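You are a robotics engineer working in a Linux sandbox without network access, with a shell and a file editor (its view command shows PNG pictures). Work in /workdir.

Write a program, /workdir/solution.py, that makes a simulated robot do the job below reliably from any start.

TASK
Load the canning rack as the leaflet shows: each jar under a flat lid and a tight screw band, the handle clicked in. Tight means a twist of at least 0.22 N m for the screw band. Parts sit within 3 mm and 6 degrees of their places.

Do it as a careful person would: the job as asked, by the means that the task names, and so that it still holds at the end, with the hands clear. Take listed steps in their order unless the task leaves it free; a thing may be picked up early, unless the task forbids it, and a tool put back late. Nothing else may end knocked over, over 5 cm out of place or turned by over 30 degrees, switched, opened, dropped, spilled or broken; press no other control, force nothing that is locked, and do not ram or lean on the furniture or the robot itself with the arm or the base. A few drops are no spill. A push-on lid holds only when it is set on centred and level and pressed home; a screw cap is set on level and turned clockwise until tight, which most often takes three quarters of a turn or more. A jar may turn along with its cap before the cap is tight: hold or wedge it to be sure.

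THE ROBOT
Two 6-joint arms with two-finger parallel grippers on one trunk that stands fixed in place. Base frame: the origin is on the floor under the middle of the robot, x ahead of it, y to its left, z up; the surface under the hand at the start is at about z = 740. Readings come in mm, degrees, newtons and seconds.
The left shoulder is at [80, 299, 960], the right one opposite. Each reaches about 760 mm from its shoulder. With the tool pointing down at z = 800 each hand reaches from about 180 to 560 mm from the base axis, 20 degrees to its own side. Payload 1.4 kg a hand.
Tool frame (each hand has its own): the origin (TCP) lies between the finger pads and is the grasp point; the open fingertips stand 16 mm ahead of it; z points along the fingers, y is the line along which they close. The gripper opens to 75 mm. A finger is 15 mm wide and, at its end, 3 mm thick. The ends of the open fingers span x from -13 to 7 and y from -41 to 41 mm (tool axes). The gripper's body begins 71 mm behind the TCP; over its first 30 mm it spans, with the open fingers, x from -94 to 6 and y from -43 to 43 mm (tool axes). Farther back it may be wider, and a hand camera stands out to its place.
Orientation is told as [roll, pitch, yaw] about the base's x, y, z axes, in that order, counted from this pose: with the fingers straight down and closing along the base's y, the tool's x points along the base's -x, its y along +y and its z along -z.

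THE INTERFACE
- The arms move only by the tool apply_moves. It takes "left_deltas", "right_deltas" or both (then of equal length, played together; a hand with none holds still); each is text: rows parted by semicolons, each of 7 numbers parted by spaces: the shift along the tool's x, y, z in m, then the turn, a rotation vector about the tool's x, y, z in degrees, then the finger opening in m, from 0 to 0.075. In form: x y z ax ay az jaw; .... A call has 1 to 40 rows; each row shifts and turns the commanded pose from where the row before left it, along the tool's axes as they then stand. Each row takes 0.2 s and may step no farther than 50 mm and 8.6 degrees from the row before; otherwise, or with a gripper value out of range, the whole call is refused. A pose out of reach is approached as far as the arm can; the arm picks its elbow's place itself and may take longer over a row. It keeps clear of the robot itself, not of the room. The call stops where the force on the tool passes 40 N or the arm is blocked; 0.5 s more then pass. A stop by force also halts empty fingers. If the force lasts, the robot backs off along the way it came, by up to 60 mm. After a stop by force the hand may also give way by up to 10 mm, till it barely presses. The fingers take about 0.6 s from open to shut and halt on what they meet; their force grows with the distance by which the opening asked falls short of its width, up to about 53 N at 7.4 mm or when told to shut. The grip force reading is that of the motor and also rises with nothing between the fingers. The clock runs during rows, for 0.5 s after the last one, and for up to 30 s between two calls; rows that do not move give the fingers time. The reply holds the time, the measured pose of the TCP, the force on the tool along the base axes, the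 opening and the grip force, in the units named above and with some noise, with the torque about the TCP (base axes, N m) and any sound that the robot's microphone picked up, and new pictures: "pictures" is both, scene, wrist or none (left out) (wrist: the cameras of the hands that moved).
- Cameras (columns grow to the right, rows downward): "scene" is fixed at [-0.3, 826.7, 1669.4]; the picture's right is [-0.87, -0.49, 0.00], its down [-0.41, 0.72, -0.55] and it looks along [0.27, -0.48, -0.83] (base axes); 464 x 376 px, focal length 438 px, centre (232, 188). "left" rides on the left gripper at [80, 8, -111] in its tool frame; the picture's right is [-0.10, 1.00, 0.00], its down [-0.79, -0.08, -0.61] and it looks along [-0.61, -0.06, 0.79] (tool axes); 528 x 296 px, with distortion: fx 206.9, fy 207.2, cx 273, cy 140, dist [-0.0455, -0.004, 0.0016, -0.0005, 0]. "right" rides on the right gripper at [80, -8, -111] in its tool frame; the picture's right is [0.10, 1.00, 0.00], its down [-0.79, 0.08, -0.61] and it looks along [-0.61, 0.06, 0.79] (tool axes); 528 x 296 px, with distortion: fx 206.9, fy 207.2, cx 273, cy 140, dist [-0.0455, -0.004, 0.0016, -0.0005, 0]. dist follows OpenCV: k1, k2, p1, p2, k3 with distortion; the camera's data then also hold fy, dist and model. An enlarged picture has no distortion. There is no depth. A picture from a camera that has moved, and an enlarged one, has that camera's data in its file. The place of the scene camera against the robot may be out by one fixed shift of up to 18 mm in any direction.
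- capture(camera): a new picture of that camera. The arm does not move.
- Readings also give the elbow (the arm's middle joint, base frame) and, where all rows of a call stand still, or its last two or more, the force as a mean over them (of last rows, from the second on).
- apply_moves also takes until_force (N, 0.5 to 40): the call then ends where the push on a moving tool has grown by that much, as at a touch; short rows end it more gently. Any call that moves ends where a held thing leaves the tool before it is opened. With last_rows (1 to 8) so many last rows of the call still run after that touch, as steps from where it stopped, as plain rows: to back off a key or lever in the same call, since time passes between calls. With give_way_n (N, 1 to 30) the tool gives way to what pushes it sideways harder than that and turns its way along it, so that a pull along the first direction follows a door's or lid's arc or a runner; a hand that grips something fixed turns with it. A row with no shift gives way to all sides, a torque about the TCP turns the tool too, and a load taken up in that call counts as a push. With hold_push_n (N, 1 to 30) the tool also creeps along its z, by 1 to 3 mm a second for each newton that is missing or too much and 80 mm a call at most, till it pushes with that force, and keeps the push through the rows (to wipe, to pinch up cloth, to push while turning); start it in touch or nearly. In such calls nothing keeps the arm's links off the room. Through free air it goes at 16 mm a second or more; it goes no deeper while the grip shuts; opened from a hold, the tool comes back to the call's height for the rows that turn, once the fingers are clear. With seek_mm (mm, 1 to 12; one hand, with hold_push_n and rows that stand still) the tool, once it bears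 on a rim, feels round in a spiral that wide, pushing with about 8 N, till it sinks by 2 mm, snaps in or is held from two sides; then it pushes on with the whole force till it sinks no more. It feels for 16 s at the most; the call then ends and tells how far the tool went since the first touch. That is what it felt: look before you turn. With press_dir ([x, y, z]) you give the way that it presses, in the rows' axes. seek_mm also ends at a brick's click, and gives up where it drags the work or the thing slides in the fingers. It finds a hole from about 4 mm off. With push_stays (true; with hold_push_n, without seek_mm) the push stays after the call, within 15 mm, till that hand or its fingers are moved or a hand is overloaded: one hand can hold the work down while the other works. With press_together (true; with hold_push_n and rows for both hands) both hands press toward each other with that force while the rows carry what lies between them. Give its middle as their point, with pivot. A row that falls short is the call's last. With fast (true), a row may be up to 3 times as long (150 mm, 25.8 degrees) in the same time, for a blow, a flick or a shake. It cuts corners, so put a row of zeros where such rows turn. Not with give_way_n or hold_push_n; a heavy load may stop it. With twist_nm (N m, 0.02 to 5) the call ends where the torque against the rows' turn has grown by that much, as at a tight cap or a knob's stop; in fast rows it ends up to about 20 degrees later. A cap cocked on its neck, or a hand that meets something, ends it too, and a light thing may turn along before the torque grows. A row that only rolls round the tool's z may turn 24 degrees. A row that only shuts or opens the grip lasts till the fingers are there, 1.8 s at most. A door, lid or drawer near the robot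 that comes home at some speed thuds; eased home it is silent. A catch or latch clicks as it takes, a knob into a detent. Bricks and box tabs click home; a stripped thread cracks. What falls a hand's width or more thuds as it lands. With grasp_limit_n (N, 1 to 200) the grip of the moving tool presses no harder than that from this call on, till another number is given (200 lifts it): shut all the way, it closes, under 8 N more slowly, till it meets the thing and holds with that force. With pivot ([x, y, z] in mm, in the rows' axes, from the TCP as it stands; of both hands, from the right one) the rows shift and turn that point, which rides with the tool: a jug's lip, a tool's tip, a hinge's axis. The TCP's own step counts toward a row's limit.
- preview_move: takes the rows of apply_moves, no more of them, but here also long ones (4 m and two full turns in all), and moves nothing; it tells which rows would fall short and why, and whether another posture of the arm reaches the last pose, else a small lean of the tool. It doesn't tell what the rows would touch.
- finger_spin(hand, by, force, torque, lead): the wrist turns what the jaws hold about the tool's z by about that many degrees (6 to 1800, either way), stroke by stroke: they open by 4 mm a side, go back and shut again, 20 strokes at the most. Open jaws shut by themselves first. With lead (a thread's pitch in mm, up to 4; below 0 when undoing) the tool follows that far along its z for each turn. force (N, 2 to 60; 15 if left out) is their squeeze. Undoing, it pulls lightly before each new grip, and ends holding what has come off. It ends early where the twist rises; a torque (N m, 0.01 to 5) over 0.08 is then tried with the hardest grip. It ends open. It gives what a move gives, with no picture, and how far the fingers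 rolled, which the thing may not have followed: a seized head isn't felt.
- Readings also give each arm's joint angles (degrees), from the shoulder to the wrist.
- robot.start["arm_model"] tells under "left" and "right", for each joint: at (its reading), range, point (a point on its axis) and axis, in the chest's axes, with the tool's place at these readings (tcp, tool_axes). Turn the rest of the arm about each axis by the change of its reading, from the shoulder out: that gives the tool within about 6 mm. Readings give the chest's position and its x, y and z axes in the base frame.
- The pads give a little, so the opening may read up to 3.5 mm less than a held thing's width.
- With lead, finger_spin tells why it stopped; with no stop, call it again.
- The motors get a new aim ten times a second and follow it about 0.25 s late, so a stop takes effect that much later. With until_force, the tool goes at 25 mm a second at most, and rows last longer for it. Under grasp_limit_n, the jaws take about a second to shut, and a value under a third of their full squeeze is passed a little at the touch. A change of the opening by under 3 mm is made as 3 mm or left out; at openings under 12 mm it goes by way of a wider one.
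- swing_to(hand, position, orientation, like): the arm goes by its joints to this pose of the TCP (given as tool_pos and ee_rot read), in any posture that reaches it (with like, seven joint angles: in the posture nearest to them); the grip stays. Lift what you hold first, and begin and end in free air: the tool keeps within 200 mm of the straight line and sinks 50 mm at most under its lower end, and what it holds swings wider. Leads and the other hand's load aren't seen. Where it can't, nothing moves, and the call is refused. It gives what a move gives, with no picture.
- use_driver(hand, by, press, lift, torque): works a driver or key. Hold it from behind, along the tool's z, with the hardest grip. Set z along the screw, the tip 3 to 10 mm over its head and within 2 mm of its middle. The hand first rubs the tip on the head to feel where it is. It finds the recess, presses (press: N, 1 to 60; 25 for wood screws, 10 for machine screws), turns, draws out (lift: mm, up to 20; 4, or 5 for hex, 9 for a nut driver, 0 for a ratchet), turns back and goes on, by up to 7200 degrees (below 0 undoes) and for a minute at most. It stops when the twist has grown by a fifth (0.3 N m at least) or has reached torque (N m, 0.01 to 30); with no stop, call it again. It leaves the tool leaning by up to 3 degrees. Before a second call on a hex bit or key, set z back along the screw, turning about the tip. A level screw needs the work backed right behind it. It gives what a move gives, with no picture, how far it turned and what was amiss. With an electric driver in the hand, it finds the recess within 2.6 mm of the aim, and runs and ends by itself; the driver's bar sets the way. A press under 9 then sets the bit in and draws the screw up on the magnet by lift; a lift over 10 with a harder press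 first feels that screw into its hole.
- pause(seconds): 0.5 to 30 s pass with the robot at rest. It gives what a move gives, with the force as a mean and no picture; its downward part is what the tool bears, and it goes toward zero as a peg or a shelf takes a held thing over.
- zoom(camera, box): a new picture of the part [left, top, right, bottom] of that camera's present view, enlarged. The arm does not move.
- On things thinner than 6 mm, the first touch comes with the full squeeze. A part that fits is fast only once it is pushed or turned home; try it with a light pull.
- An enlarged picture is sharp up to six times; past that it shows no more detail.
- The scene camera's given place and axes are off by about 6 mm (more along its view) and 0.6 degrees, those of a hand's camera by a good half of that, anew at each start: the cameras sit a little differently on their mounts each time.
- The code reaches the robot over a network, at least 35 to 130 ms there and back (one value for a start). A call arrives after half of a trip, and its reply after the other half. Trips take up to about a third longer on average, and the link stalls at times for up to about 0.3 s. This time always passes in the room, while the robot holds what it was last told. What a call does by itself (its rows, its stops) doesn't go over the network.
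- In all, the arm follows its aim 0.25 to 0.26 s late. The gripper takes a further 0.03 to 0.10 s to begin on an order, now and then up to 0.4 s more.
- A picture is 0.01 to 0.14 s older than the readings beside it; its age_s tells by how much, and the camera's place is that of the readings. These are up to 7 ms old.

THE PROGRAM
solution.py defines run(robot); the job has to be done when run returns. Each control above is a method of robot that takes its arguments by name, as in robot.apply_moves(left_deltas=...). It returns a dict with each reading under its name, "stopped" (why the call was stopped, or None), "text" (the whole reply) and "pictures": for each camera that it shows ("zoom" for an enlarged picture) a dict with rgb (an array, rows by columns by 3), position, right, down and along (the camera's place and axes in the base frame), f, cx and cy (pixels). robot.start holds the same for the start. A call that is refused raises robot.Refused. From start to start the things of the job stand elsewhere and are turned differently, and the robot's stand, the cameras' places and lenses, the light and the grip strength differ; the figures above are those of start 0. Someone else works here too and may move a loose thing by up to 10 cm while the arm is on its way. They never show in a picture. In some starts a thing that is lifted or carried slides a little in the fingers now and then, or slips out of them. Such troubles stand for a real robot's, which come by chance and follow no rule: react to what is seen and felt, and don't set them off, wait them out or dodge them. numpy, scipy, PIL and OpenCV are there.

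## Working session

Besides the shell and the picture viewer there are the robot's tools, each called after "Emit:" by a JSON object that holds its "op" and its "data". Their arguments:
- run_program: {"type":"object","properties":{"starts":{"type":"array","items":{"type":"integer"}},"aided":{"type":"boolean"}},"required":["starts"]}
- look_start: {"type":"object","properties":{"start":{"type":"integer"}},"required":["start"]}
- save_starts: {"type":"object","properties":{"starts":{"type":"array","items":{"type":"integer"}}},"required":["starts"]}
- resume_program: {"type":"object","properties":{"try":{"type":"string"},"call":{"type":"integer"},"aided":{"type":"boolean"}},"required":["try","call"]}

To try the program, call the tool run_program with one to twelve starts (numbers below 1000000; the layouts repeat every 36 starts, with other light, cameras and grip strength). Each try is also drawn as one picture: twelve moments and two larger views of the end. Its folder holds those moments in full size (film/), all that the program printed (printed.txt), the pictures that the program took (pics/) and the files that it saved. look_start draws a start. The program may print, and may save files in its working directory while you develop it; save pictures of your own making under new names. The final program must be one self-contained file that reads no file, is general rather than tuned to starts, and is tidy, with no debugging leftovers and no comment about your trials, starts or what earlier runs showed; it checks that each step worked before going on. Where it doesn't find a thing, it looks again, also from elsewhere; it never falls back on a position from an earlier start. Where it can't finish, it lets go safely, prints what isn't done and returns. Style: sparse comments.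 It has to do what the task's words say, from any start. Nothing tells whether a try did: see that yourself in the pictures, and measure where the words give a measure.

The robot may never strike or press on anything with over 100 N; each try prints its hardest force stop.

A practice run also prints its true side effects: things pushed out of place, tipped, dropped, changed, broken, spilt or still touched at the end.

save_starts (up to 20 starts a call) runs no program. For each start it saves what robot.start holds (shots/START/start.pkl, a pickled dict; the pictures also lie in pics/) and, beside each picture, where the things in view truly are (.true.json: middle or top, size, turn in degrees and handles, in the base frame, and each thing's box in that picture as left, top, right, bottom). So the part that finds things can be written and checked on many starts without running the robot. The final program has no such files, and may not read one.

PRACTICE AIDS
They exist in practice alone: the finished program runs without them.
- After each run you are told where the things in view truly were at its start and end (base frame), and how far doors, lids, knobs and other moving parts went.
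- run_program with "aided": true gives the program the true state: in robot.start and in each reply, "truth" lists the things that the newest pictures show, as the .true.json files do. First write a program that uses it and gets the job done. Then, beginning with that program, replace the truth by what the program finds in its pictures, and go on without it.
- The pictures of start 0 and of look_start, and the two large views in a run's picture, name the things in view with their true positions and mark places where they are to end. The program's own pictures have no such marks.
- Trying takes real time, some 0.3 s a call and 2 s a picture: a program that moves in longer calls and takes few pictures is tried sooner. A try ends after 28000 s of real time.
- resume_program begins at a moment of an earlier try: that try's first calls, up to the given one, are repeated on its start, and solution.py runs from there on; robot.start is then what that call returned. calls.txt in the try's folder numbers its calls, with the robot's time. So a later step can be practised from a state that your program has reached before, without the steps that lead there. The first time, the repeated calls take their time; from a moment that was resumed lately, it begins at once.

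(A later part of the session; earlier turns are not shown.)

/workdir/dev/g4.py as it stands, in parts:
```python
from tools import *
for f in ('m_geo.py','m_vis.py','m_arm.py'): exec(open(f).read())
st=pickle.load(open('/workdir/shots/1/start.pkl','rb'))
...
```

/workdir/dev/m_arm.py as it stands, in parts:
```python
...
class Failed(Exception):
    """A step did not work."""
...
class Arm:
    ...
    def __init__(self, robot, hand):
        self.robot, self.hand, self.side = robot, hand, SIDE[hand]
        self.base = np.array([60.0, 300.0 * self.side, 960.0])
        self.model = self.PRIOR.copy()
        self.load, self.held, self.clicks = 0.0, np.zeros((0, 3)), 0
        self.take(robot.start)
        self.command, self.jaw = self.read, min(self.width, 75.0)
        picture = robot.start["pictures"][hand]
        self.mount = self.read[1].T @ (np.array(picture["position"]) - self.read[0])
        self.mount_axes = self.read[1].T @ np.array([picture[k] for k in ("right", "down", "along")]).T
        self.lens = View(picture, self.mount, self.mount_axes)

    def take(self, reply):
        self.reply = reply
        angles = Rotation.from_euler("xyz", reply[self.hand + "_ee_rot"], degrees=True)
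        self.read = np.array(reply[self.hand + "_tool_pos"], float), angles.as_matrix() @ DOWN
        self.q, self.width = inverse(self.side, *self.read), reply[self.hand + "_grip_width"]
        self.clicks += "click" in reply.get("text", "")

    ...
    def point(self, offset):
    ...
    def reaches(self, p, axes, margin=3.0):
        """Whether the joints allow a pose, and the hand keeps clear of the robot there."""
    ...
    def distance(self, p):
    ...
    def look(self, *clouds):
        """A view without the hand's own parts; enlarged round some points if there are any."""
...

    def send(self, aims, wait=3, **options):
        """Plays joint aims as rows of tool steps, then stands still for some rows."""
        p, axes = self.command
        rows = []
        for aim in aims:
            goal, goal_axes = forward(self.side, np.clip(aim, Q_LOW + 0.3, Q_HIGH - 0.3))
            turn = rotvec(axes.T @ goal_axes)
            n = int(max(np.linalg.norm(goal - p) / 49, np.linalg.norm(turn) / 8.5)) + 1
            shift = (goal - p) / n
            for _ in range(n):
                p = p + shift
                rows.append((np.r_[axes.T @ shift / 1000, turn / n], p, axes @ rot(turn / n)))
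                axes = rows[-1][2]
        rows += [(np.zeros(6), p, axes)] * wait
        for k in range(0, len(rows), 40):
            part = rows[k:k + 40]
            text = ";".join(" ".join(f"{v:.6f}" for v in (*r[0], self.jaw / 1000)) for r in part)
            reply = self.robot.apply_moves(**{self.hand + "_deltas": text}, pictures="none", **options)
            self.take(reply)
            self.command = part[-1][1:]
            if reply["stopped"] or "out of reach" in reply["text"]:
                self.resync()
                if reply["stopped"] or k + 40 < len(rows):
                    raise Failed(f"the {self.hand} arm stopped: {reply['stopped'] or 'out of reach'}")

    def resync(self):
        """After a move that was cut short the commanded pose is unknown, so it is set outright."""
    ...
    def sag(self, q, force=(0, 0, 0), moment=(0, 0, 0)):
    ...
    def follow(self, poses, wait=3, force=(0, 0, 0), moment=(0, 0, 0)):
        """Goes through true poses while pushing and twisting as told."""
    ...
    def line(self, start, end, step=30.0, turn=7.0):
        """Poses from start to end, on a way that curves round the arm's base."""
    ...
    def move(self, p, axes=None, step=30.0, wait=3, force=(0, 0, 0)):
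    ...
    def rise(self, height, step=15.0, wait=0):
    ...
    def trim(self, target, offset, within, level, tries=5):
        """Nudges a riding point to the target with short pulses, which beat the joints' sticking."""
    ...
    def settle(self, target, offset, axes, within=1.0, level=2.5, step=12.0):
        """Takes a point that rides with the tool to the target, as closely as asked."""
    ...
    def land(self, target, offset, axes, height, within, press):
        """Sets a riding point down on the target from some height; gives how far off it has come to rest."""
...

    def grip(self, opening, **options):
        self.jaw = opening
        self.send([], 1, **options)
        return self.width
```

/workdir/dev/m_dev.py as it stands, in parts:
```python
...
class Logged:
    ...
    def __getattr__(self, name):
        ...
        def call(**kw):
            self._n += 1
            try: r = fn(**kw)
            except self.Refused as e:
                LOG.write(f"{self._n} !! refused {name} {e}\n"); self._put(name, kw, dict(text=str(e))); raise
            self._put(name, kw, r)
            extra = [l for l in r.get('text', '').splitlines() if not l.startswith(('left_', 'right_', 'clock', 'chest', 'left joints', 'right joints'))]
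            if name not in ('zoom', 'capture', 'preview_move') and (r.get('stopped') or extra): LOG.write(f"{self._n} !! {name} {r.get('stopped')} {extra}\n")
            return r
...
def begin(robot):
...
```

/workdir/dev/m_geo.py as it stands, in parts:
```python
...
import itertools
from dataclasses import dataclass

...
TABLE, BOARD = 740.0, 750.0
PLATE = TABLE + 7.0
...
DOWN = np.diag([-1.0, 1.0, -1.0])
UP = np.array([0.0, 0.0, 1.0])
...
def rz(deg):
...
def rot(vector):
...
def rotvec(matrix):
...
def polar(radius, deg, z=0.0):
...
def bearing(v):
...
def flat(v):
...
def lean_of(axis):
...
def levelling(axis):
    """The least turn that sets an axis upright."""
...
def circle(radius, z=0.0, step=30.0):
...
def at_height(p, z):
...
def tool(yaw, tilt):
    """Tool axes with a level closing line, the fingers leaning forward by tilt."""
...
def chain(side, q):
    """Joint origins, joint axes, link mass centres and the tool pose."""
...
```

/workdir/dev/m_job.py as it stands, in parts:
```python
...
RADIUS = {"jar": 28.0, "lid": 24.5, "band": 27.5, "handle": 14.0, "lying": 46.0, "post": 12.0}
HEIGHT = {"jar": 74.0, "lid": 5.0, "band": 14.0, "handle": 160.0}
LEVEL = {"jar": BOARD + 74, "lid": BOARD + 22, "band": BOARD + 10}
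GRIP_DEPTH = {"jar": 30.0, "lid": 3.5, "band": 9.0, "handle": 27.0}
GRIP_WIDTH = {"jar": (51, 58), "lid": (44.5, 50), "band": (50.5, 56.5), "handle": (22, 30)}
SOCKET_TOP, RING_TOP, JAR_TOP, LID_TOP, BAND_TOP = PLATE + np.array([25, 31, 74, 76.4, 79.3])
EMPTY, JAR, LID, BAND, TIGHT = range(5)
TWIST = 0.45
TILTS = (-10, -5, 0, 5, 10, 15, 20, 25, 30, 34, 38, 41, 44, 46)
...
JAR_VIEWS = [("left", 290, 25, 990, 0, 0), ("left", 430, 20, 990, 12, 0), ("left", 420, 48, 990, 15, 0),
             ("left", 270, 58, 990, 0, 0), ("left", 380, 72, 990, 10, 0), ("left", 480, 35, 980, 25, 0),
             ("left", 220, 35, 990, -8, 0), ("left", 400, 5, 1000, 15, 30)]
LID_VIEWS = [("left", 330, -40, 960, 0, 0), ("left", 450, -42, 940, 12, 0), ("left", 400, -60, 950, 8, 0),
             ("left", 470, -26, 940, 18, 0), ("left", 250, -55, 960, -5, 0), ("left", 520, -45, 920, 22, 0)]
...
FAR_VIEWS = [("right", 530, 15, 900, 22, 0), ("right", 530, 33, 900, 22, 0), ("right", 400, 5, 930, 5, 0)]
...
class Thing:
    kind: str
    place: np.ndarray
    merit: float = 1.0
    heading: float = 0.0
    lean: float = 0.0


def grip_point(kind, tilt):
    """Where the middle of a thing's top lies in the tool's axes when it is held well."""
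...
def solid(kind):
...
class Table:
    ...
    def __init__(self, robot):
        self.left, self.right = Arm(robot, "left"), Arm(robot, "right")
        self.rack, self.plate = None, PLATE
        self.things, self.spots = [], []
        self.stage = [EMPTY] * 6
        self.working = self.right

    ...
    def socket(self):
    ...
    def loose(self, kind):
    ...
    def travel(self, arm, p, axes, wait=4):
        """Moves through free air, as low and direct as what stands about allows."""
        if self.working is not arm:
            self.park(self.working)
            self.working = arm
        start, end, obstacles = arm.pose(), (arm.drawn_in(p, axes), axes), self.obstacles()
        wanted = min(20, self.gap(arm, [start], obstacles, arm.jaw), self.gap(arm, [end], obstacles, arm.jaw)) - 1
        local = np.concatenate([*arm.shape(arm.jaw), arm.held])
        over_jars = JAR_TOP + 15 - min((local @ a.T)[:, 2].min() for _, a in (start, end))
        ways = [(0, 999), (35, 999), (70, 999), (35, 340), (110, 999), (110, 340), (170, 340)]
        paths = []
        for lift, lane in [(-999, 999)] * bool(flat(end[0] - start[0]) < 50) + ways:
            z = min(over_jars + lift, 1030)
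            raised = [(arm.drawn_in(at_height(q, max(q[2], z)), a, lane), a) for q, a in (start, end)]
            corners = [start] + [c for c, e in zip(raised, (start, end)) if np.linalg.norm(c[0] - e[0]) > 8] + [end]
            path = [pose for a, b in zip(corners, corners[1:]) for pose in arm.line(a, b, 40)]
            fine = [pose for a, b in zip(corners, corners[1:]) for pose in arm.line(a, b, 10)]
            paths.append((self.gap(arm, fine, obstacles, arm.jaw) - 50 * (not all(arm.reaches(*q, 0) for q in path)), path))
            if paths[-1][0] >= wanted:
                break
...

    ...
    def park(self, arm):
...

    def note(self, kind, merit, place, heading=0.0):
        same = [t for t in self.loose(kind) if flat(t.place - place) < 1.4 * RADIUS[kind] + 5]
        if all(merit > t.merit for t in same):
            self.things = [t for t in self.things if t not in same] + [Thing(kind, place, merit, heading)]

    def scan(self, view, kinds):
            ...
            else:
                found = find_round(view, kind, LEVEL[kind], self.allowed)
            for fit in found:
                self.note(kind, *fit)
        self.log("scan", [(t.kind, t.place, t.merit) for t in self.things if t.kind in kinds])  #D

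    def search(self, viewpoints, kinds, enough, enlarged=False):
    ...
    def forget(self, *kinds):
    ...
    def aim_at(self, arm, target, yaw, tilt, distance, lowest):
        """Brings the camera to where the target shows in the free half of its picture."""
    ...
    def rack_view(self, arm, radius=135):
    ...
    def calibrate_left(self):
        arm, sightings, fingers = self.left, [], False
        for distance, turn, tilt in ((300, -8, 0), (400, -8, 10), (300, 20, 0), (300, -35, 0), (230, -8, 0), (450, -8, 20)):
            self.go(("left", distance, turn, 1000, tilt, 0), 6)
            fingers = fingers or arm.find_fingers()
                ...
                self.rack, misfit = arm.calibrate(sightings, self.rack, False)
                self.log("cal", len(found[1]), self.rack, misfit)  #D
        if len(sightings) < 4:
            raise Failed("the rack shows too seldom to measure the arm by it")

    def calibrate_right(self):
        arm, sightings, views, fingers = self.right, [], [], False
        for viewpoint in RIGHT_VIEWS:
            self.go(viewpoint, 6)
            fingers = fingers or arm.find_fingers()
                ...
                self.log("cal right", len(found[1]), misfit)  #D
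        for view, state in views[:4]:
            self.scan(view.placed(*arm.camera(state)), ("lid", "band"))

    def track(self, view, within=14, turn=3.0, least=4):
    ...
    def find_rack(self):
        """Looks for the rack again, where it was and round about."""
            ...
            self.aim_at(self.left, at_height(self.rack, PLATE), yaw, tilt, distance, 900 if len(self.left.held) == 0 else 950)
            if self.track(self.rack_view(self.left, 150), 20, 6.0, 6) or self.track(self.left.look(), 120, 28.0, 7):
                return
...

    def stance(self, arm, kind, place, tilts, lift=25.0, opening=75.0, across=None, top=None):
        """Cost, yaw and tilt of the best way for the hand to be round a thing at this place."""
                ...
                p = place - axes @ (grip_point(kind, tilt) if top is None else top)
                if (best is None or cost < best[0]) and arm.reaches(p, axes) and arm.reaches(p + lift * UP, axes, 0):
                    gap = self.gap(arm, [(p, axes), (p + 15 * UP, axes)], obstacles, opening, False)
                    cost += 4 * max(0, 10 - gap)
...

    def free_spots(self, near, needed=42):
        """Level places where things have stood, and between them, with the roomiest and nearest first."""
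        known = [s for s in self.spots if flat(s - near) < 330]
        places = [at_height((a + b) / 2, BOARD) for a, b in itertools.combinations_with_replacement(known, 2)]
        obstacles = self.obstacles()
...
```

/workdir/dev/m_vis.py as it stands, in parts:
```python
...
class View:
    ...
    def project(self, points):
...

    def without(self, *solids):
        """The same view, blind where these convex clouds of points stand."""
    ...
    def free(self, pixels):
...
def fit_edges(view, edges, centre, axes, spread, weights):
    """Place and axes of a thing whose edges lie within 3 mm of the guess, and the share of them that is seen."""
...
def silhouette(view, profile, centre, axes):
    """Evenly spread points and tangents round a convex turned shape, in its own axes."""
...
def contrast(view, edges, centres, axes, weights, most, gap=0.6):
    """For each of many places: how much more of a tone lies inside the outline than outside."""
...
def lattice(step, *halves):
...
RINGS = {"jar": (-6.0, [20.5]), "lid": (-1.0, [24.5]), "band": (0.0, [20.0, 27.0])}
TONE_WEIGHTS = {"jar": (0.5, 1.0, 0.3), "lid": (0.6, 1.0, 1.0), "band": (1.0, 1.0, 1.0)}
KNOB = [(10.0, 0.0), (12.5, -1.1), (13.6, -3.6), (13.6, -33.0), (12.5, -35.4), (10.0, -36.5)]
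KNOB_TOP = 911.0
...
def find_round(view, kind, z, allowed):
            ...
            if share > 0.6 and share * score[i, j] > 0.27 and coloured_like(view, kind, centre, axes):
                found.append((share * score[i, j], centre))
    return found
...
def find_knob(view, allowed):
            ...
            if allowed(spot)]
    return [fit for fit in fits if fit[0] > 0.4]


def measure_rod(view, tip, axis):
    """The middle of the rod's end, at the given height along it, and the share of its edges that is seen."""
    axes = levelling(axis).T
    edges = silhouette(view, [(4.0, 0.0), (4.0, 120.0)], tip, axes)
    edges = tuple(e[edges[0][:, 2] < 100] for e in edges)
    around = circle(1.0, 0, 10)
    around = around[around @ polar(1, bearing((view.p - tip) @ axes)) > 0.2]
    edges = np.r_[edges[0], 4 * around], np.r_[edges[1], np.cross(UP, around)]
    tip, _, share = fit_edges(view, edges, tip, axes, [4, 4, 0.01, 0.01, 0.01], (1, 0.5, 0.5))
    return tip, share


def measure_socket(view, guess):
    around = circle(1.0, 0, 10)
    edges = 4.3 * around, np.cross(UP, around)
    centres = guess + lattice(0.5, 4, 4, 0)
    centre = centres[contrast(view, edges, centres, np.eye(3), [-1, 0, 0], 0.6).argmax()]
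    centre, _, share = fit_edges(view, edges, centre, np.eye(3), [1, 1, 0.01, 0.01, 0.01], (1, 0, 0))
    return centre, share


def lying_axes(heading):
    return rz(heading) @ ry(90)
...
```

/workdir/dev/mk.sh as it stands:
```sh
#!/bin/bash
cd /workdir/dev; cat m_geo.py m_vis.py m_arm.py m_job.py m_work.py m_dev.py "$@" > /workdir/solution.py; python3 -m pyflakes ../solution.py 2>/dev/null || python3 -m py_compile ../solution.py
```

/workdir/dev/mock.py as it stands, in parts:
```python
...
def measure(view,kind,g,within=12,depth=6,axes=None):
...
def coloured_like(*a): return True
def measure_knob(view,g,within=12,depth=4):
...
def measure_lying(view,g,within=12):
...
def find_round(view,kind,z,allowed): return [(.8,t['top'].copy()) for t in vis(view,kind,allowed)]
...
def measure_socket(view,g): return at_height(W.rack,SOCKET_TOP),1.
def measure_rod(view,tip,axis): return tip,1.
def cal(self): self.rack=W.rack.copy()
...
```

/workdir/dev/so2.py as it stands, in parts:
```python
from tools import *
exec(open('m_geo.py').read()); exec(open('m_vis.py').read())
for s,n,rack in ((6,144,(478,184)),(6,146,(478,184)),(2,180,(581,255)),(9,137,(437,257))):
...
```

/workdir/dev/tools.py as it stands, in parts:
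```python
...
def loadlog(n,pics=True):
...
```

```bash
cd /workdir/dev; grep -h -E " cal " ../runs/020_start{2,12,13,17}/notes.txt | awk '{print $NF}' | tr '\n' ' '; echo; python3 - <<'E'
from tools import *
import glob
for d in sorted(glob.glob('/workdir/runs/*_start*')):
    n,s=d.split('/')[-1].split('_start')
    try: L=loadlog((int(n),int(s)),False)
    except Exception as e: continue
    last={}
    for e in L:
        for t in e[3].get('truth') or []:
            if 'rack' in t['name']:
                c=np.array(t['centre'])
                if 'c' in last and np.linalg.norm(c-last['c'])>12: print(n,s,'rack moved',last['c'],c,'between',last['n'],e[0],e[3]['clock'],e[3].get('left_tool_pos'),last['y'],t['yaw'])
                last=dict(c=c,n=e[0],y=t['yaw'])
E
cat mock.py | head -80
```

```text
0.81 0.86 0.96 1.09 1.08 0.77 0.73 0.81 0.96 1.08 0.41 0.70 0.79 0.76 0.72 1.08 1.27 1.21 1.22 1.25 0.28 0.52 0.78 0.73 0.69 0.59 0.89 1.00 1.05 1.00 0.35 0.52 0.64 0.60 0.58 0.41 1.63 1.61 1.54 1.52 1.43 
014 0 rack moved [400. 291. 759.] [397. 269. 759.] between 127 128 389.5 [398.5, 350.0, 825.9] -90.0 -90.0
015 0 rack moved [396. 266. 759.] [398. 251. 759.] between 128 129 365.8 [416.9, 314.7, 825.9] -101.0 -101.0
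015 0 rack moved [398. 252. 759.] [385. 251. 759.] between 147 148 387.5 [375.9, 338.0, 823.8] -102.0 -98.0
017 0 rack moved [404. 290. 759.] [317. 301. 759.] between 43 44 73.7 [263.5, 73.7, 813.8] -88.0 -89.0
017 0 rack moved [317. 301. 759.] [320. 281. 759.] between 104 105 182.5 [333.1, 241.3, 906.6] -89.0 -92.0
"""Kinematic stand-in for the robot with perfect eyes: catches logic and reach errors."""
import sys,os,json,glob,pickle,io,time
import numpy as np
os.makedirs('/tmp/mock',exist_ok=True); os.chdir('/tmp/mock')
exec(compile(open('/workdir/solution.py').read(),'/workdir/solution.py','exec'))
class W: pass
def layout(s):
    T={}
    for f in glob.glob(f'/workdir/shots/{s}/pics/*.true.json'):
        d=json.load(open(f)); d=d if isinstance(d,list) else d.get('things',d)
        for t in d: T[t['name'],tuple(t['centre'])]=t
    rng=np.random.default_rng(s); W.things=[]
    for t in T.values():
        c=np.array(t['centre'],float)
        if 'rack' in t['name']: W.rack=np.r_[c[:2],t['yaw']%60]
        elif 'jelly' in t['name']: W.things.append(dict(kind='jar',top=c+(37*UP if t['tilt']<30 else [0,37,0]),axis=UP if t['tilt']<30 else np.array([0,1.,0])))
        elif 'lid' in t['name']: W.things.append(dict(kind='lid',top=c+2.3*UP,axis=UP))
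        elif 'band' in t['name']: W.things.append(dict(kind='band',top=c+7*UP,axis=UP))
    lids=np.mean([t['top'] for t in W.things if t['kind']=='lid'],0); jars=np.mean([t['top'] for t in W.things if t['kind']=='jar'],0)
    for kind,n,c,z,sp in (('band',3,lids+[210,0,0],764,(70,110,0)),('handle',1,jars+[130,-110,0],911,(40,30,0))):
        while n:
            p=at_height(c,z)+rng.uniform(-1,1,3)*sp
            if min(flat(p-t['top']) for t in W.things)>(60 if kind=='band' else 62-rng.random()*10): W.things.append(dict(kind=kind,top=p,axis=UP)); n-=1
class Robot:
    class Refused(Exception): pass
    def __init__(s,n):
        s.start=pickle.load(open(f'/workdir/shots/{n}/start.pkl','rb')); s.clock=0; s.calls=0; s.held=None
        s.arms={h:Arm(s,h) for h in SIDE}
        for a in s.arms.values(): a.tw=0
    def reply(s,**k):
        r=dict(stopped=None,text='',clock=s.clock,pictures={},**k)
        for h,a in s.arms.items():
            p,x=forward(a.side,a.q); r[h+'_tool_pos']=p; r[h+'_ee_rot']=Rotation.from_matrix(x@DOWN).as_euler('xyz',degrees=True)
            r[h+'_grip_width']=a.width; r[h+'_force']=np.zeros(3); r[h+'_torque']=np.array([0,0,.6*(abs(x[2,1])>.2)]); r[h+'_joint angles']=[0]*7
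        if s.held and s.held[0]['kind']=='handle' and s.held[0]['top'][2]<925 and flat(s.held[0]['top'][:2]-W.rack[:2])<9: r['text']='heard: click'
        return r
    def swing_to(s,hand,position,orientation,like):
        s.arms[hand].command=np.array(position),Rotation.from_euler('xyz',orientation,degrees=True).as_matrix()@DOWN; return s.reply()
    def apply_moves(s,pictures,**k):
        h='left' if 'left_deltas' in k else 'right'; a=s.arms[h]; s.calls+=1; s.clock+=.6
        for row in k[h+'_deltas'].split(';'):
            v=np.array(row.split(),float); p,x=a.command; a.command=p+x@v[:3]*1000,x@rot(v[3:6]); s.clock+=.2
            assert np.linalg.norm(v[:3])<=.05 and np.linalg.norm(v[3:6])<=8.6
            load=(s.held is not None and s.held[0]['kind']=='jar')*2.5; a.load=load; c=inverse(a.side,*a.command)-a.sag(a.q); old=a.pose()[1]
            a.q=np.clip(a.q,c-a.drag(a.q,1)*1.1,c-a.drag(a.q,-1)*1.1); p,x=a.pose()
            if s.held and s.held[3]==h:
                t=s.held[0]
                if 'thread' in t: t['thread']+=max(0,-rotvec(x@old.T)[2]); t['top'][2]=BAND_TOP+max(0,5-t['thread']/100)
                else: t['top'],t['axis']=p+x@s.held[1],x@s.held[2]
            if v[6]==0 and a.width>60:
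                near=[t for t in W.things if np.linalg.norm(t['top']-t['axis']*min(GRIP_DEPTH[t['kind']]-8,30)-p)<22]
                t=max(near,key=lambda t:t['top'][2]) if near else None
                a.width=np.mean(GRIP_WIDTH[t['kind']]) if t else 0; s.held=t and (t,(t['top']-p)@x,t['axis']@x,h)
            elif v[6]>0:
                if s.held and s.held[3]==h:
                    t=s.held[0]; s.held=None; inrack=flat(t['top'][:2]-W.rack[:2])<110
                    if t['kind']!='handle':
                        if t['axis'][2]>.8: t['axis']=UP; t['top'][2]={'jar':JAR_TOP,'lid':LID_TOP,'band':t['top'][2] if 'thread' in t else BAND_TOP+5}[t['kind']] if inrack else {'jar':824,'lid':772,'band':764}[t['kind']]
                        else: t['top'][2]=778
                    if inrack and t['kind']=='band':
                        t.setdefault('thread',0); t['top'][:2]=min((u['top'] for u in W.things if u['kind']=='jar'),key=lambda q:flat(q-t['top']))[:2]
                a.width=v[6]*1000
        return s.reply()
    def capture(s,camera): s.clock+=.1; return dict(pictures={camera:s.start['pictures'][camera]})
    def zoom(s,camera,box): s.clock+=.1; return dict(pictures={'zoom':s.start['pictures'][camera]})
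def near(kind,g,within,lying=False):
    c=[t for t in W.things if t['kind']==kind and (t['axis'][2]<.5)==lying and np.linalg.norm((t['top']-37*t['axis']*lying-g)*[1,1,.5])<within+6]
    return c[0] if c else None
def measure(view,kind,g,within=12,depth=6,axes=None):
    t=near(kind,g,within); return (t['top'].copy(),levelling(t['axis']).T,1.) if t else (g,np.eye(3),0.)
def coloured_like(*a): return True
def measure_knob(view,g,within=12,depth=4):
    t=near('handle',g,within); return (1.,t['top'].copy()) if t else (0.,g)
def measure_lying(view,g,within=12):
    t=near('jar',g,within,True); return (1.,t['top']-37*t['axis'],bearing(t['axis'])) if t else (0.,g,0)
def vis(view,kind,allowed,lying=False): return [t for t in W.things if t['kind']==kind and (t['axis'][2]<.5)==lying and allowed(t['top']) and view.free(view.project(t['top'])) and flat(t['top']-view.p)<350]
def find_round(view,kind,z,allowed): return [(.8,t['top'].copy()) for t in vis(view,kind,allowed)]
def find_knob(view,allowed): return find_round(view,'handle',0,allowed)
def find_lying(view,allowed): return [(.8,t['top']-37*t['axis'],bearing(t['axis'])) for t in vis(view,'jar',allowed,True)]
def track_rack(view,rack,within,turn): return W.rack,PLATE,15
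```

```bash
cd /workdir/dev; mkdir -p old/s020; cp m_*.py old/s020/; python3 - <<'E'
import re
def sub(f,a,b,n=1):
    s=open(f).read(); assert s.count(a)>=1,(f,a); 
    if n==1: assert s.count(a)==1,(f,a,s.count(a))
    open(f,'w').write(s.replace(a,b))
# arm
sub('m_arm.py','self.load, self.held, self.clicks = 0.0, np.zeros((0, 3)), 0','self.load, self.held, self.snapped = 0.0, np.zeros((0, 3)), False')
sub('m_arm.py','''self.clicks += "click" in reply.get("text", "")''','''self.snapped |= any(sound in reply.get("text", "") for sound in ("snap", "click"))''')
sub('m_arm.py','''    def grip(self, opening, **options):
        self.jaw = opening
        self.send([], 1, **options)
        return self.width
''','''    def wiggle(self, swing, press):
        """Stirs with the wrist while pressing down."""
        start = self.q + self.sag(self.q, -press * UP) + [0, 1, 0, 0, 0, 0]
        self.send([start + swing * np.array([0, 0, 0, a, b, 0]) for a, b in ((1, 0), (0, 1), (-1, 0), (0, -1), (0, 0))], 0)

    def grip(self, opening):
        self.jaw = opening
        self.send([], 1)
''')
sub('m_arm.py','def send(self, aims, wait=3, **options):','def send(self, aims, wait=3):')
sub('m_arm.py','pictures="none", **options)','pictures="none")')
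# vision
sub('m_vis.py','KNOB = [(10.0, 0.0), (12.5, -1.1), (13.6, -3.6), (13.6, -33.0), (12.5, -35.4), (10.0, -36.5)]','KNOB = [(10.7, 0.0), (12.5, -0.7), (13.2, -2.5), (13.2, -32.0), (12.5, -33.8), (10.7, -34.5)]')
sub('m_vis.py','''    def without(self, *solids):''','''    def onto(self, point, z):
        """Where the line of sight through a point meets a level."""
        return self.p + (point - self.p) * (z - self.p[2]) / (point[2] - self.p[2])

    def without(self, *solids):''')
sub('m_vis.py','found.append((share * score[i, j], centre))','found.append((share * score[i, j], view.onto(centre, z + RINGS[kind][0]) - RINGS[kind][0] * UP if 0 else view.onto(centre, z)))')
sub('m_vis.py','view.onto(centre, z + RINGS[kind][0]) - RINGS[kind][0] * UP if 0 else ','')
sub('m_vis.py','    return [fit for fit in fits if fit[0] > 0.4]\n\n\ndef measure_rod','    return [(merit, view.onto(top, KNOB_TOP)) for merit, top in fits if merit > 0.4]\n\n\ndef measure_rod')
s=open('m_vis.py').read()
a=s.index('def measure_rod'); b=s.index('def lying_axes')
s=s[:a]+'''def measure_rod(view, tip, axis):
    """The middle of the rod's end, at the given height along it, and the share of its edges that is seen."""
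    axes = levelling(axis).T
    edges = silhouette(view, [(4.0, 0.0), (4.0, 120.0)], tip, axes)
    edges = tuple(e[edges[0][:, 2] < 70] for e in edges)
    around = circle(1.0, 0, 10)
    around = around[around @ polar(1, bearing((view.p - tip) @ axes)) > 0.2]
    edges = np.r_[edges[0], 4 * around], np.r_[edges[1], np.cross(UP, around)]
    fits = [fit_edges(view, edges, tip + shift, axes, [4, 4, 0.01, 1, 1], (1, 0.5, 0.5)) for shift in lattice(4, 8, 8, 0)]
    return max(fits, key=lambda fit: fit[2] - flat(fit[0] - tip) / 100)[::2]


def measure_socket(view, guess, within=10):
    around = circle(1.0, 0, 10)
    edges = 4.5 * around, np.cross(around, UP)
    centres = guess + lattice(0.5, within, within, 0)
    merit = contrast(view, edges, centres, np.eye(3), [-1, 0, 0], 0.4)
    centre, _, share = fit_edges(view, edges, centres[merit.argmax()], np.eye(3), [1, 1, 0.01, 0.01, 0.01], (1, 0, 0))
    return centre if merit.max() > 0.8 and share > 0.45 else None


'''+s[b:]
open('m_vis.py','w').write(s)
# table
sub('m_job.py','LEVEL = {"jar": BOARD + 74, "lid": BOARD + 22, "band": BOARD + 10}','LEVEL = {"jar": BOARD + 74, "lid": BOARD + 22, "band": BOARD + 11}')
sub('m_job.py','PLATE + np.array([25, 31, 74, 76.4, 79.3])','PLATE + np.array([24, 31, 74, 76.4, 79.3])')
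sub('m_job.py','EMPTY, JAR, LID, BAND, TIGHT = range(5)\nTWIST = 0.45','EMPTY, JAR, LID, BAND, THREADED, TIGHT = range(6)\nTWIST = 0.52')
sub('m_job.py','''    heading: float = 0.0
    lean: float = 0.0
''','''    axis: np.ndarray = field(default_factory=lambda: UP)

    @property
    def lean(self):
        return lean_of(self.axis)
''')
sub('m_geo.py','from dataclasses import dataclass','from dataclasses import dataclass, field')
sub('m_job.py','''        self.things, self.spots = [], []
''','''        self.things, self.spots = [], []
        self.levels = {kind: [z] for kind, z in LEVEL.items()}
''')
sub('m_job.py','wanted = min(20, self.gap','wanted = min(25, self.gap')
sub('m_job.py','over_jars = JAR_TOP + 15 - min','over_jars = JAR_TOP + 32 - min')
sub('m_job.py','path = [pose for a, b in zip(corners, corners[1:]) for pose in arm.line(a, b, 40)]','path = [pose for a, b in zip(corners, corners[1:]) for pose in [a] * (a is not start) + arm.line(a, b, 40)]')
sub('m_job.py','''    def note(self, kind, merit, place, heading=0.0):''','''    def note(self, kind, merit, place):''')
sub('m_job.py','[Thing(kind, place, merit, heading)]','[Thing(kind, place, merit)]')
sub('m_job.py','''                found = find_round(view, kind, LEVEL[kind], self.allowed)
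            for fit in found:
                self.note(kind, *fit)''','''                found = [fit for z in self.levels[kind] for fit in find_round(view, kind, z, self.allowed)]
            for fit in found:
                self.note(kind, *fit[:2])''')
sub('m_job.py','''                self.log("cal", len(found[1]), self.rack, misfit)  #D
''','''                self.log("cal", len(found[1]), self.rack, misfit)  #D
                if misfit > 2.5:
                    raise Failed("the rack has moved while the arm was measured by it")
''')
sub('m_job.py','''        arm, sightings, fingers = self.left, [], False
''','''        arm, sightings, fingers = self.left, [], False
        arm.model = arm.PRIOR.copy()
''')
sub('m_job.py','''        arm, sightings, views, fingers = self.right, [], [], False
''','''        arm, sightings, views, fingers = self.right, [], [], False
        arm.model = arm.PRIOR.copy()
''')
sub('m_job.py','''        for view, state in views[:4]:
''','''        before = self.rack
        self.find_rack()
        if flat(self.rack - before) > 8:
            raise Failed("the rack has moved while the arm was measured by it")
        for view, state in views[:4]:
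''')
sub('m_job.py','20, 6.0, 6) or','20, 6.0, 5) or')
sub('m_job.py','''        places = [at_height((a + b) / 2, BOARD) for a, b in itertools.combinations_with_replacement(known, 2)]''','''        pairs = itertools.combinations_with_replacement(known, 2)
        places = [at_height((a + b) / 2, BOARD) for a, b in pairs if flat(a - b) < 220]''')
sub('m_dev.py',"'left joints', 'right joints'))]","'left joints', 'right joints', 'head pan', 'stops so far'))]")
E
cat > m_work.py <<'E'
# ---------------------------------------------------------------- taking and putting down

@dataclass
class Hold:
    """A thing in the hand: the middle of its top and its axis in the tool's axes, and where it came from."""
    kind: str
    top: np.ndarray
    axis: np.ndarray
    origin: np.ndarray
    failures: int = 0

    @property
    def tilt(self):
        """The hand's tilt that holds it upright."""
        return float(np.degrees(np.arctan2(-self.axis[0], -self.axis[2])))

    @property
    def foot(self):
        return self.top - HEIGHT[self.kind] * self.axis


class Handling(Table):
    """Finds loose things, takes them and moves them about on the boards."""

    def __init__(self, robot):
        super().__init__(robot)
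        self.hold = None

    def locate(self, arm, kind, guess, within=16, depth=6.0):
        """Top and axis of a thing that should be near the guess."""
        reach = RADIUS[kind] + within + 4
        view = arm.look(guess + circle(reach, 4), guess + circle(reach, -40 if kind == "handle" else -10))
        if kind == "handle":
            merit, centre = measure_knob(view, guess, within, depth)
            self.log("locate", kind, centre, merit)  #D
            return (view.onto(centre, (centre[2] + KNOB_TOP) / 2), UP) if merit > 0.45 else None
        centre, axes, share = measure(view, kind, guess, within, depth)
        coloured = coloured_like(view, kind, centre, axes, guess[2] > JAR_TOP - 15)
        self.log("locate", kind, centre, share, lean_of(axes[:, 2]), coloured)  #D
        return (centre, axes[:, 2]) if share > (0.5 if coloured else 0.85) else None

    def holding(self, arm, kind):
        low, high = GRIP_WIDTH[kind]
        return low < arm.width < high

    def release(self, arm, opening=75.0):
        arm.load, arm.held, self.hold = 0.0, arm.held[:0], None
        arm.grip(opening)

    def close_on(self, arm, thing, kind, top, axis):
        """Shuts the fingers on a thing whose top and axis are given, and lifts it."""
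        arm.grip(0.0)
        self.log("width", arm.width)  #D
        if not self.holding(arm, kind):
            raise Failed(f"the fingers missed the {kind}")
        self.things.remove(thing)
        if kind == "lid" and abs(top[2] - LEVEL[kind]) < 8:
            self.things.append(Thing("post", top - 3 * UP))
        if abs(top[2] - LEVEL.get(kind, 0) - 2) < 6 and thing.lean < 3:
            self.spots.append(top)
        p, axes = arm.pose()
        top, axis = (top - p) @ axes * [1, 0, 1], axis @ axes * [1, 0, 1]
        self.hold = Hold(kind, top, axis / np.linalg.norm(axis), thing.place)
        arm.load = {"jar": 2.5, "handle": 0.7}.get(kind, 0.0)
        arm.held = top + solid(kind) @ levelling(self.hold.axis)
        arm.rise(45 if kind == "handle" else 32, 10.0)

    def pick(self, arm, thing, tilts):
        """Looks at a thing from close by and takes it; tells whether it was there."""
        kind = thing.kind
        above = GRIP_DEPTH[kind] + (35 if kind == "lid" else 28)
        arm.jaw = 75.0
        for _ in range(3):
            plan = self.stance(arm, kind, thing.place, tilts, across=thing.axis * [1, 1, 0] if thing.lean > 5 else None)
            if plan is None:
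                return False
            axes, top = tool(*plan[1:]), grip_point(kind, plan[2])
            self.travel(arm, thing.place + above * UP - axes @ top, axes)
            found = self.locate(arm, kind, thing.place, 22 if kind == "handle" else 16)
            if found is None:
                self.look_about(arm, thing)
                return False
            same = flat(found[0] - thing.place) < 10 and (thing.lean > 5 or lean_of(found[1]) < 5)
            thing.place, thing.axis, thing.merit = *found, max(thing.merit, 0.9)
            if same:
                break
        self.log("pick", arm.hand, kind, thing.place, plan)  #D
        place = thing.place + GRIP_DEPTH[kind] * (UP - thing.axis)
        arm.settle(place + (GRIP_DEPTH[kind] + 7) * UP, top, axes, 2.5, 6.0, 20.0)
        arm.settle(place, top, axes, 1.5, {"lid": 1.4, "band": 2.0}.get(kind, 4.0))
        self.log("at", arm.point(top) - place)  #D
        self.close_on(arm, thing, kind, thing.place, thing.axis)
        return True

    def look_about(self, arm, missing):
        """Searches from higher up where a thing has gone; what shows at its old place is trusted less."""
        self.things.remove(missing)
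        self.aim_at(arm, missing.place, 0, 0, 260, 960)
        self.scan(arm.look(), (missing.kind,))
        for thing in self.loose(missing.kind):
            if flat(thing.place - missing.place) < 12:
                thing.merit = min(thing.merit, missing.merit) - 0.2
        self.things = [t for t in self.things if t.merit > 0.1]

    def check_hold(self, arm, view):
        """Measures anew how the thing sits in the fingers."""
        hold, (p, axes) = self.hold, arm.pose()
        if not self.holding(arm, hold.kind):
            raise Failed(f"the {hold.kind} has slipped out")
        centre, own, share = measure(view, hold.kind, p + axes @ hold.top, 10, 4.0, levelling(axes @ hold.axis).T)
        self.log("hold", hold.top, (centre - p) @ axes, share, rotvec(own))  #D
        if share > 0.55:
            hold.top, hold.axis = (centre - p) @ axes, own[:, 2] @ axes

    def put_down(self, arm, places):
        """Stands the held thing with its top at the first of these places that suits."""
        hold = self.hold
        for place in places:
            plan = self.stance(arm, hold.kind, place, [hold.tilt], top=hold.top)
            if plan:
                axes = tool(*plan[1:])
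                self.travel(arm, place + 35 * UP - axes @ hold.top, axes, 1)
                arm.settle(place + 8 * UP, hold.top, axes, 1.0 if hold.kind == "lid" else 4.0, 5.0)
                arm.move(place - (1 if hold.kind == "lid" else 6) * UP - axes @ hold.top, axes, 4.0, 1)
                self.log("put down", hold.kind, place, arm.point(hold.top) - place)  #D
                self.things = [t for t in self.things if t.kind != "post" or flat(t.place - place) > 10]
                self.things.append(Thing(hold.kind, at_height(arm.point(hold.top), place[2]), 2.0))
                self.release(arm)
                arm.rise(GRIP_DEPTH[hold.kind] + 25)
                return
        raise Failed(f"no room to put the {hold.kind} down")

    def resting_places(self):
        """Where the top of the held thing could stand, those nearest to the left arm first."""
        kind, origin = self.hold.kind, self.hold.origin
        if kind == "handle":
            return [origin]
        if kind == "lid":
            return sorted((t.place + 3 * UP for t in self.loose("post")), key=self.left.distance)
        return [spot + HEIGHT[kind] * UP for spot in self.free_spots(origin)]

    def find(self, kind):
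        """The loose things of a kind; the table is searched if none is known."""
        views = {"jar": JAR_VIEWS, "handle": JAR_VIEWS, "lid": LID_VIEWS, "band": LID_VIEWS[:4] + FAR_VIEWS}[kind]
        kinds = ("jar", "lying") if kind == "jar" else (kind,)

        def any_of(least):
            return lambda: any(t.merit > least for k in kinds for t in self.loose(k))

        self.search(views, kinds, any_of(0.45))
        self.search(views, kinds, any_of(0), True)
        self.search(LID_VIEWS[:4] + JAR_VIEWS[:4], kinds, any_of(0))
        if not any_of(0)():
            raise Failed(f"no {kind} is to be seen")
        return [t for k in kinds for t in self.loose(k)]

    def suits(self, kind, target):
        """Whether what is held can be taken to the target as it is."""
        hold = self.hold
        fit = hold.kind == kind and self.working is self.left and (hold.failures < 2 or kind == "handle")
        return fit and self.stance(self.left, kind, target, [hold.tilt], 20, 64, top=hold.top) is not None

    def fetch(self, kind, target):
        """Takes a thing of a kind in a way that suits the target; brings it nearer first if need be."""
        left = self.left
        tilts = [t for t in TILTS if self.stance(left, kind, target, [t], 30, 64, slack=6)]
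        for _ in range(9):
            if self.hold and self.suits(kind, target):
                return
            if self.hold:
                places = self.resting_places()
                self.put_down(self.working, itertools.chain((p for p in places if self.stance(left, kind, p, tilts)), places))
            things = self.find(kind)
            sure = [t for t in things if t.merit > 0.45] or things
            upright = sorted((t for t in sure if t.kind == kind), key=lambda t: 20 * t.lean - left.distance(t.place))
            direct = next((t for t in upright if self.stance(left, kind, t.place, tilts)), None)
            options = [] if direct else [(plan[0], t, arm) for t in upright for arm in (left, self.right)
                                         for plan in [self.stance(arm, kind, t.place, TILTS)] if plan]
            if direct:
                self.pick(left, direct, tilts)
            elif options:
                _, thing, arm = min(options, key=lambda option: option[0])
                self.pick(arm, thing, TILTS)
            elif upright:
                self.draw_nearer(upright[-1])
            else:
                self.stand_up(max(sure, key=lambda t: t.merit))
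        raise Failed(f"no {kind} could be brought within reach")

    def draw_nearer(self, thing):
        """Drags a band that no hand can grip toward the nearer arm, with the shut fingertips inside it."""
        arm = min(self.left, self.right, key=lambda a: a.distance(thing.place))
        heading, tips = arm.heading(thing.place), np.array([0, 0, 15.5])
        self.aim_at(arm, thing.place, 0, 20, 230, 860)
        found = self.locate(arm, thing.kind, thing.place, 20)
        self.things.remove(thing)
        if found is None:
            return
        start = found[0] - polar(8, heading) - 6 * UP
        poses = (tool(heading, tilt) @ rz(roll) for tilt in range(40, 66, 3) for roll in (0, 70, -70))
        axes = next((a for a in poses if arm.reaches(start - a @ tips, a) and arm.reaches(start + 30 * UP - a @ tips, a, 0)
                     and self.gap(arm, [(start - a @ tips, a)], self.obstacles(), 0.0) > 3), None)
        if thing.kind != "band" or axes is None:
            raise Failed(f"a {thing.kind} is out of reach")
        self.log("draw nearer", arm.hand, found[0])  #D
        arm.jaw = 0.0
        self.travel(arm, start + 30 * UP - axes @ tips, axes)
        arm.settle(start + 12 * UP, tips, axes, 2.0, 4.0)
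        arm.settle(start, tips, axes, 3.0, 2.0)
        arm.move(start - polar(55, heading) - axes @ tips, axes, 8.0, 1, -2 * UP)
        arm.move(arm.pose()[0] + polar(6, heading) + 40 * UP, axes, 10.0, 0)
        arm.jaw = 75.0
        self.things.append(Thing("band", found[0] - polar(45, heading)))

    def lying_grips(self, arm, middle, mouth, lenient=True):
        """Ways to take a jar on its side, the easiest first: cost, the tool's pose, and whether it can then be stood up."""
        obstacles, grips = self.obstacles(middle), []
        skews = [(0, 0)] + [(s, r) for s in (0, 12, -12, 22, -22) for r in (0, 10, -10) if s or r] * lenient
        for (skew, roll), back, tilt, along in itertools.product(skews, (0, 1), range(-40, 51, 5), (6, -12)[:1 + lenient]):
            axes = rot(polar(roll, mouth)) @ tool(mouth + 180 * back + skew, tilt)
            p = middle + polar(along, mouth) - axes @ [-3, 0, 2]
            if arm.reaches(p, axes) and arm.reaches(p + 20 * UP, axes, 0):
                gap = self.gap(arm, [(p, axes), (p + 25 * UP, axes)], obstacles, 75.0, False)
                stands = -45 <= (tilt - 90 if back else tilt + 90) <= 55 and not roll and along > 0
                if gap > 0:
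                    cost = abs(skew) + abs(roll) - 0.5 * along + 0.2 * abs(tilt - 15) + 2 * max(0, 8 - gap) - 40 * stands
                    grips.append((cost, p, axes, stands))
        return sorted(grips, key=lambda grip: grip[0])

    def stand_up(self, thing):
        """Stands a lying jar on the board, or first lays it where the hand can do that."""
        arm = self.left
        arm.jaw = 75.0
        for _ in range(2):
            self.aim_at(arm, thing.place, 0, 0, 200, 880)
            view = arm.look(thing.place + circle(75, 30), thing.place + circle(75, -28))
            merit, middle, mouth = measure_lying(view, thing.place, 21)
            self.log("lying", merit, middle, mouth)  #D
            if merit < 0.4:
                return self.look_about(arm, thing)
            moved, thing.place = flat(middle - thing.place), middle
            if moved < 15:
                break
        grips = self.lying_grips(arm, middle, mouth)
        if not grips:
            raise Failed("the lying jar is out of reach")
        _, p, axes, stands = grips[0]
        self.log("lying grip", grips[0][0], rotvec(axes @ DOWN), stands)  #D
        self.travel(arm, p + 65 * UP, axes, 1)
        arm.settle(p + 38 * UP, np.zeros(3), axes, 2.0, 6.0, 20.0)
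        arm.settle(p, np.zeros(3), axes, 2.0, 3.0)
        self.close_on(arm, thing, "jar", middle + polar(37, mouth), polar(1, mouth))
        if stands:
            self.put_down(arm, self.resting_places())
        else:
            self.lay_down(arm)

    def lay_down(self, arm):
        """Lays the held jar where, and turned so that, it can be taken for standing up."""
        hold, axes = self.hold, arm.pose()[1]
        options, centre, across = [], hold.top - 37 * hold.axis, bearing(axes[:, 1])
        level = rz(90 - across) @ levelling(np.cross(axes[:, 1], polar(1, across + 90))) @ axes
        for spot, turn in itertools.product(self.free_spots(hold.origin, 55)[:8], range(-90, 91, 15)):
            axes = rz(arm.heading(spot) + turn) @ level
            p, mouth = spot + 28 * UP - axes @ centre, bearing(axes @ hold.axis)
            if arm.reaches(p, axes) and self.gap(arm, [(p, axes)], self.obstacles(), 75.0, False) > 3:
                count = sum(g[3] for d in (-12, 0, 12) for g in self.lying_grips(arm, spot + 28 * UP, mouth + d, False))
                options.append((count, p, axes))
        count, p, axes = max(options, key=lambda option: option[0], default=[0] * 3)
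        if not count:
            raise Failed("no room to turn the lying jar")
        self.log("lay down", count, p)  #D
        self.travel(arm, p + 35 * UP, axes, 1)
        arm.move(p + 8 * UP, axes)
        arm.move(p - 5 * UP, axes, 4.0, 1)
        arm.move(arm.pose()[0], wait=1)
        self.things.append(Thing("lying", at_height(arm.point(centre), BOARD + 28), 2.0))
        self.release(arm)
        arm.rise(60)

    def survey_jars(self):
        self.forget("jar", "lying", "handle")
        self.search(JAR_VIEWS[:4], ("jar", "handle"), lambda: False)
        self.search(JAR_VIEWS[4:], ("jar", "handle"), lambda: self.loose("handle"))

    def recover(self):
        """Gets the hand into free air, and looks for what it may have lost."""
        arm, hold = self.working, self.hold
        if hold:
            arm.grip(0.0)
        if hold and self.holding(arm, hold.kind):
            hold.failures += 1
            return arm.rise(50)
        last_seen = arm.pose()[0]
        self.release(arm)
        arm.rise(60)
        if hold and hold.kind in ("jar", "handle"):
            self.survey_jars()
        elif hold:
            self.levels["lid"] = [LEVEL["lid"]] + [BOARD + 2] * (hold.kind == "lid" or len(self.levels["lid"]) > 1)
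            for place in (hold.origin, last_seen):
                self.aim_at(arm, at_height(place, BOARD), 0, 0, 240, 930)
                self.scan(arm.look(), (hold.kind,))


# ---------------------------------------------------------------- the job

class Job(Handling):
    def __init__(self, robot):
        super().__init__(robot)
        self.prepared = self.handle_in = False

    def prepare(self):
        self.left.resync()
        self.right.resync()
        self.calibrate_left()
        self.calibrate_right()
        self.survey_jars()
        self.prepared = True

    def approach(self, target, ahead, above):
        """Carries the held thing to where the camera sees the target past it."""
        hold = self.hold
        plan = self.stance(self.left, hold.kind, target, [hold.tilt], 20, 64, top=hold.top)
        if plan is None:
            raise Failed(f"the {hold.kind} can't reach its place as it is held")
        axes = tool(*plan[1:])
        offset = -axes @ [ahead, 0, above]
        self.travel(self.left, target + at_height(offset, max(offset[2], 0.9 * above)) - axes @ hold.top, axes)
        return axes

    def load_jar(self, k):
        arm = self.left
        self.fetch("jar", self.ring(k, JAR_TOP))
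        hold = self.hold
        for attempt, shift in enumerate(([0, 0], [0, 0], [2.5, 0], [-2.5, 0], [0, 2.5], [0, -2.5])):
            axes = self.approach(self.ring(k, JAR_TOP), 20, 95)
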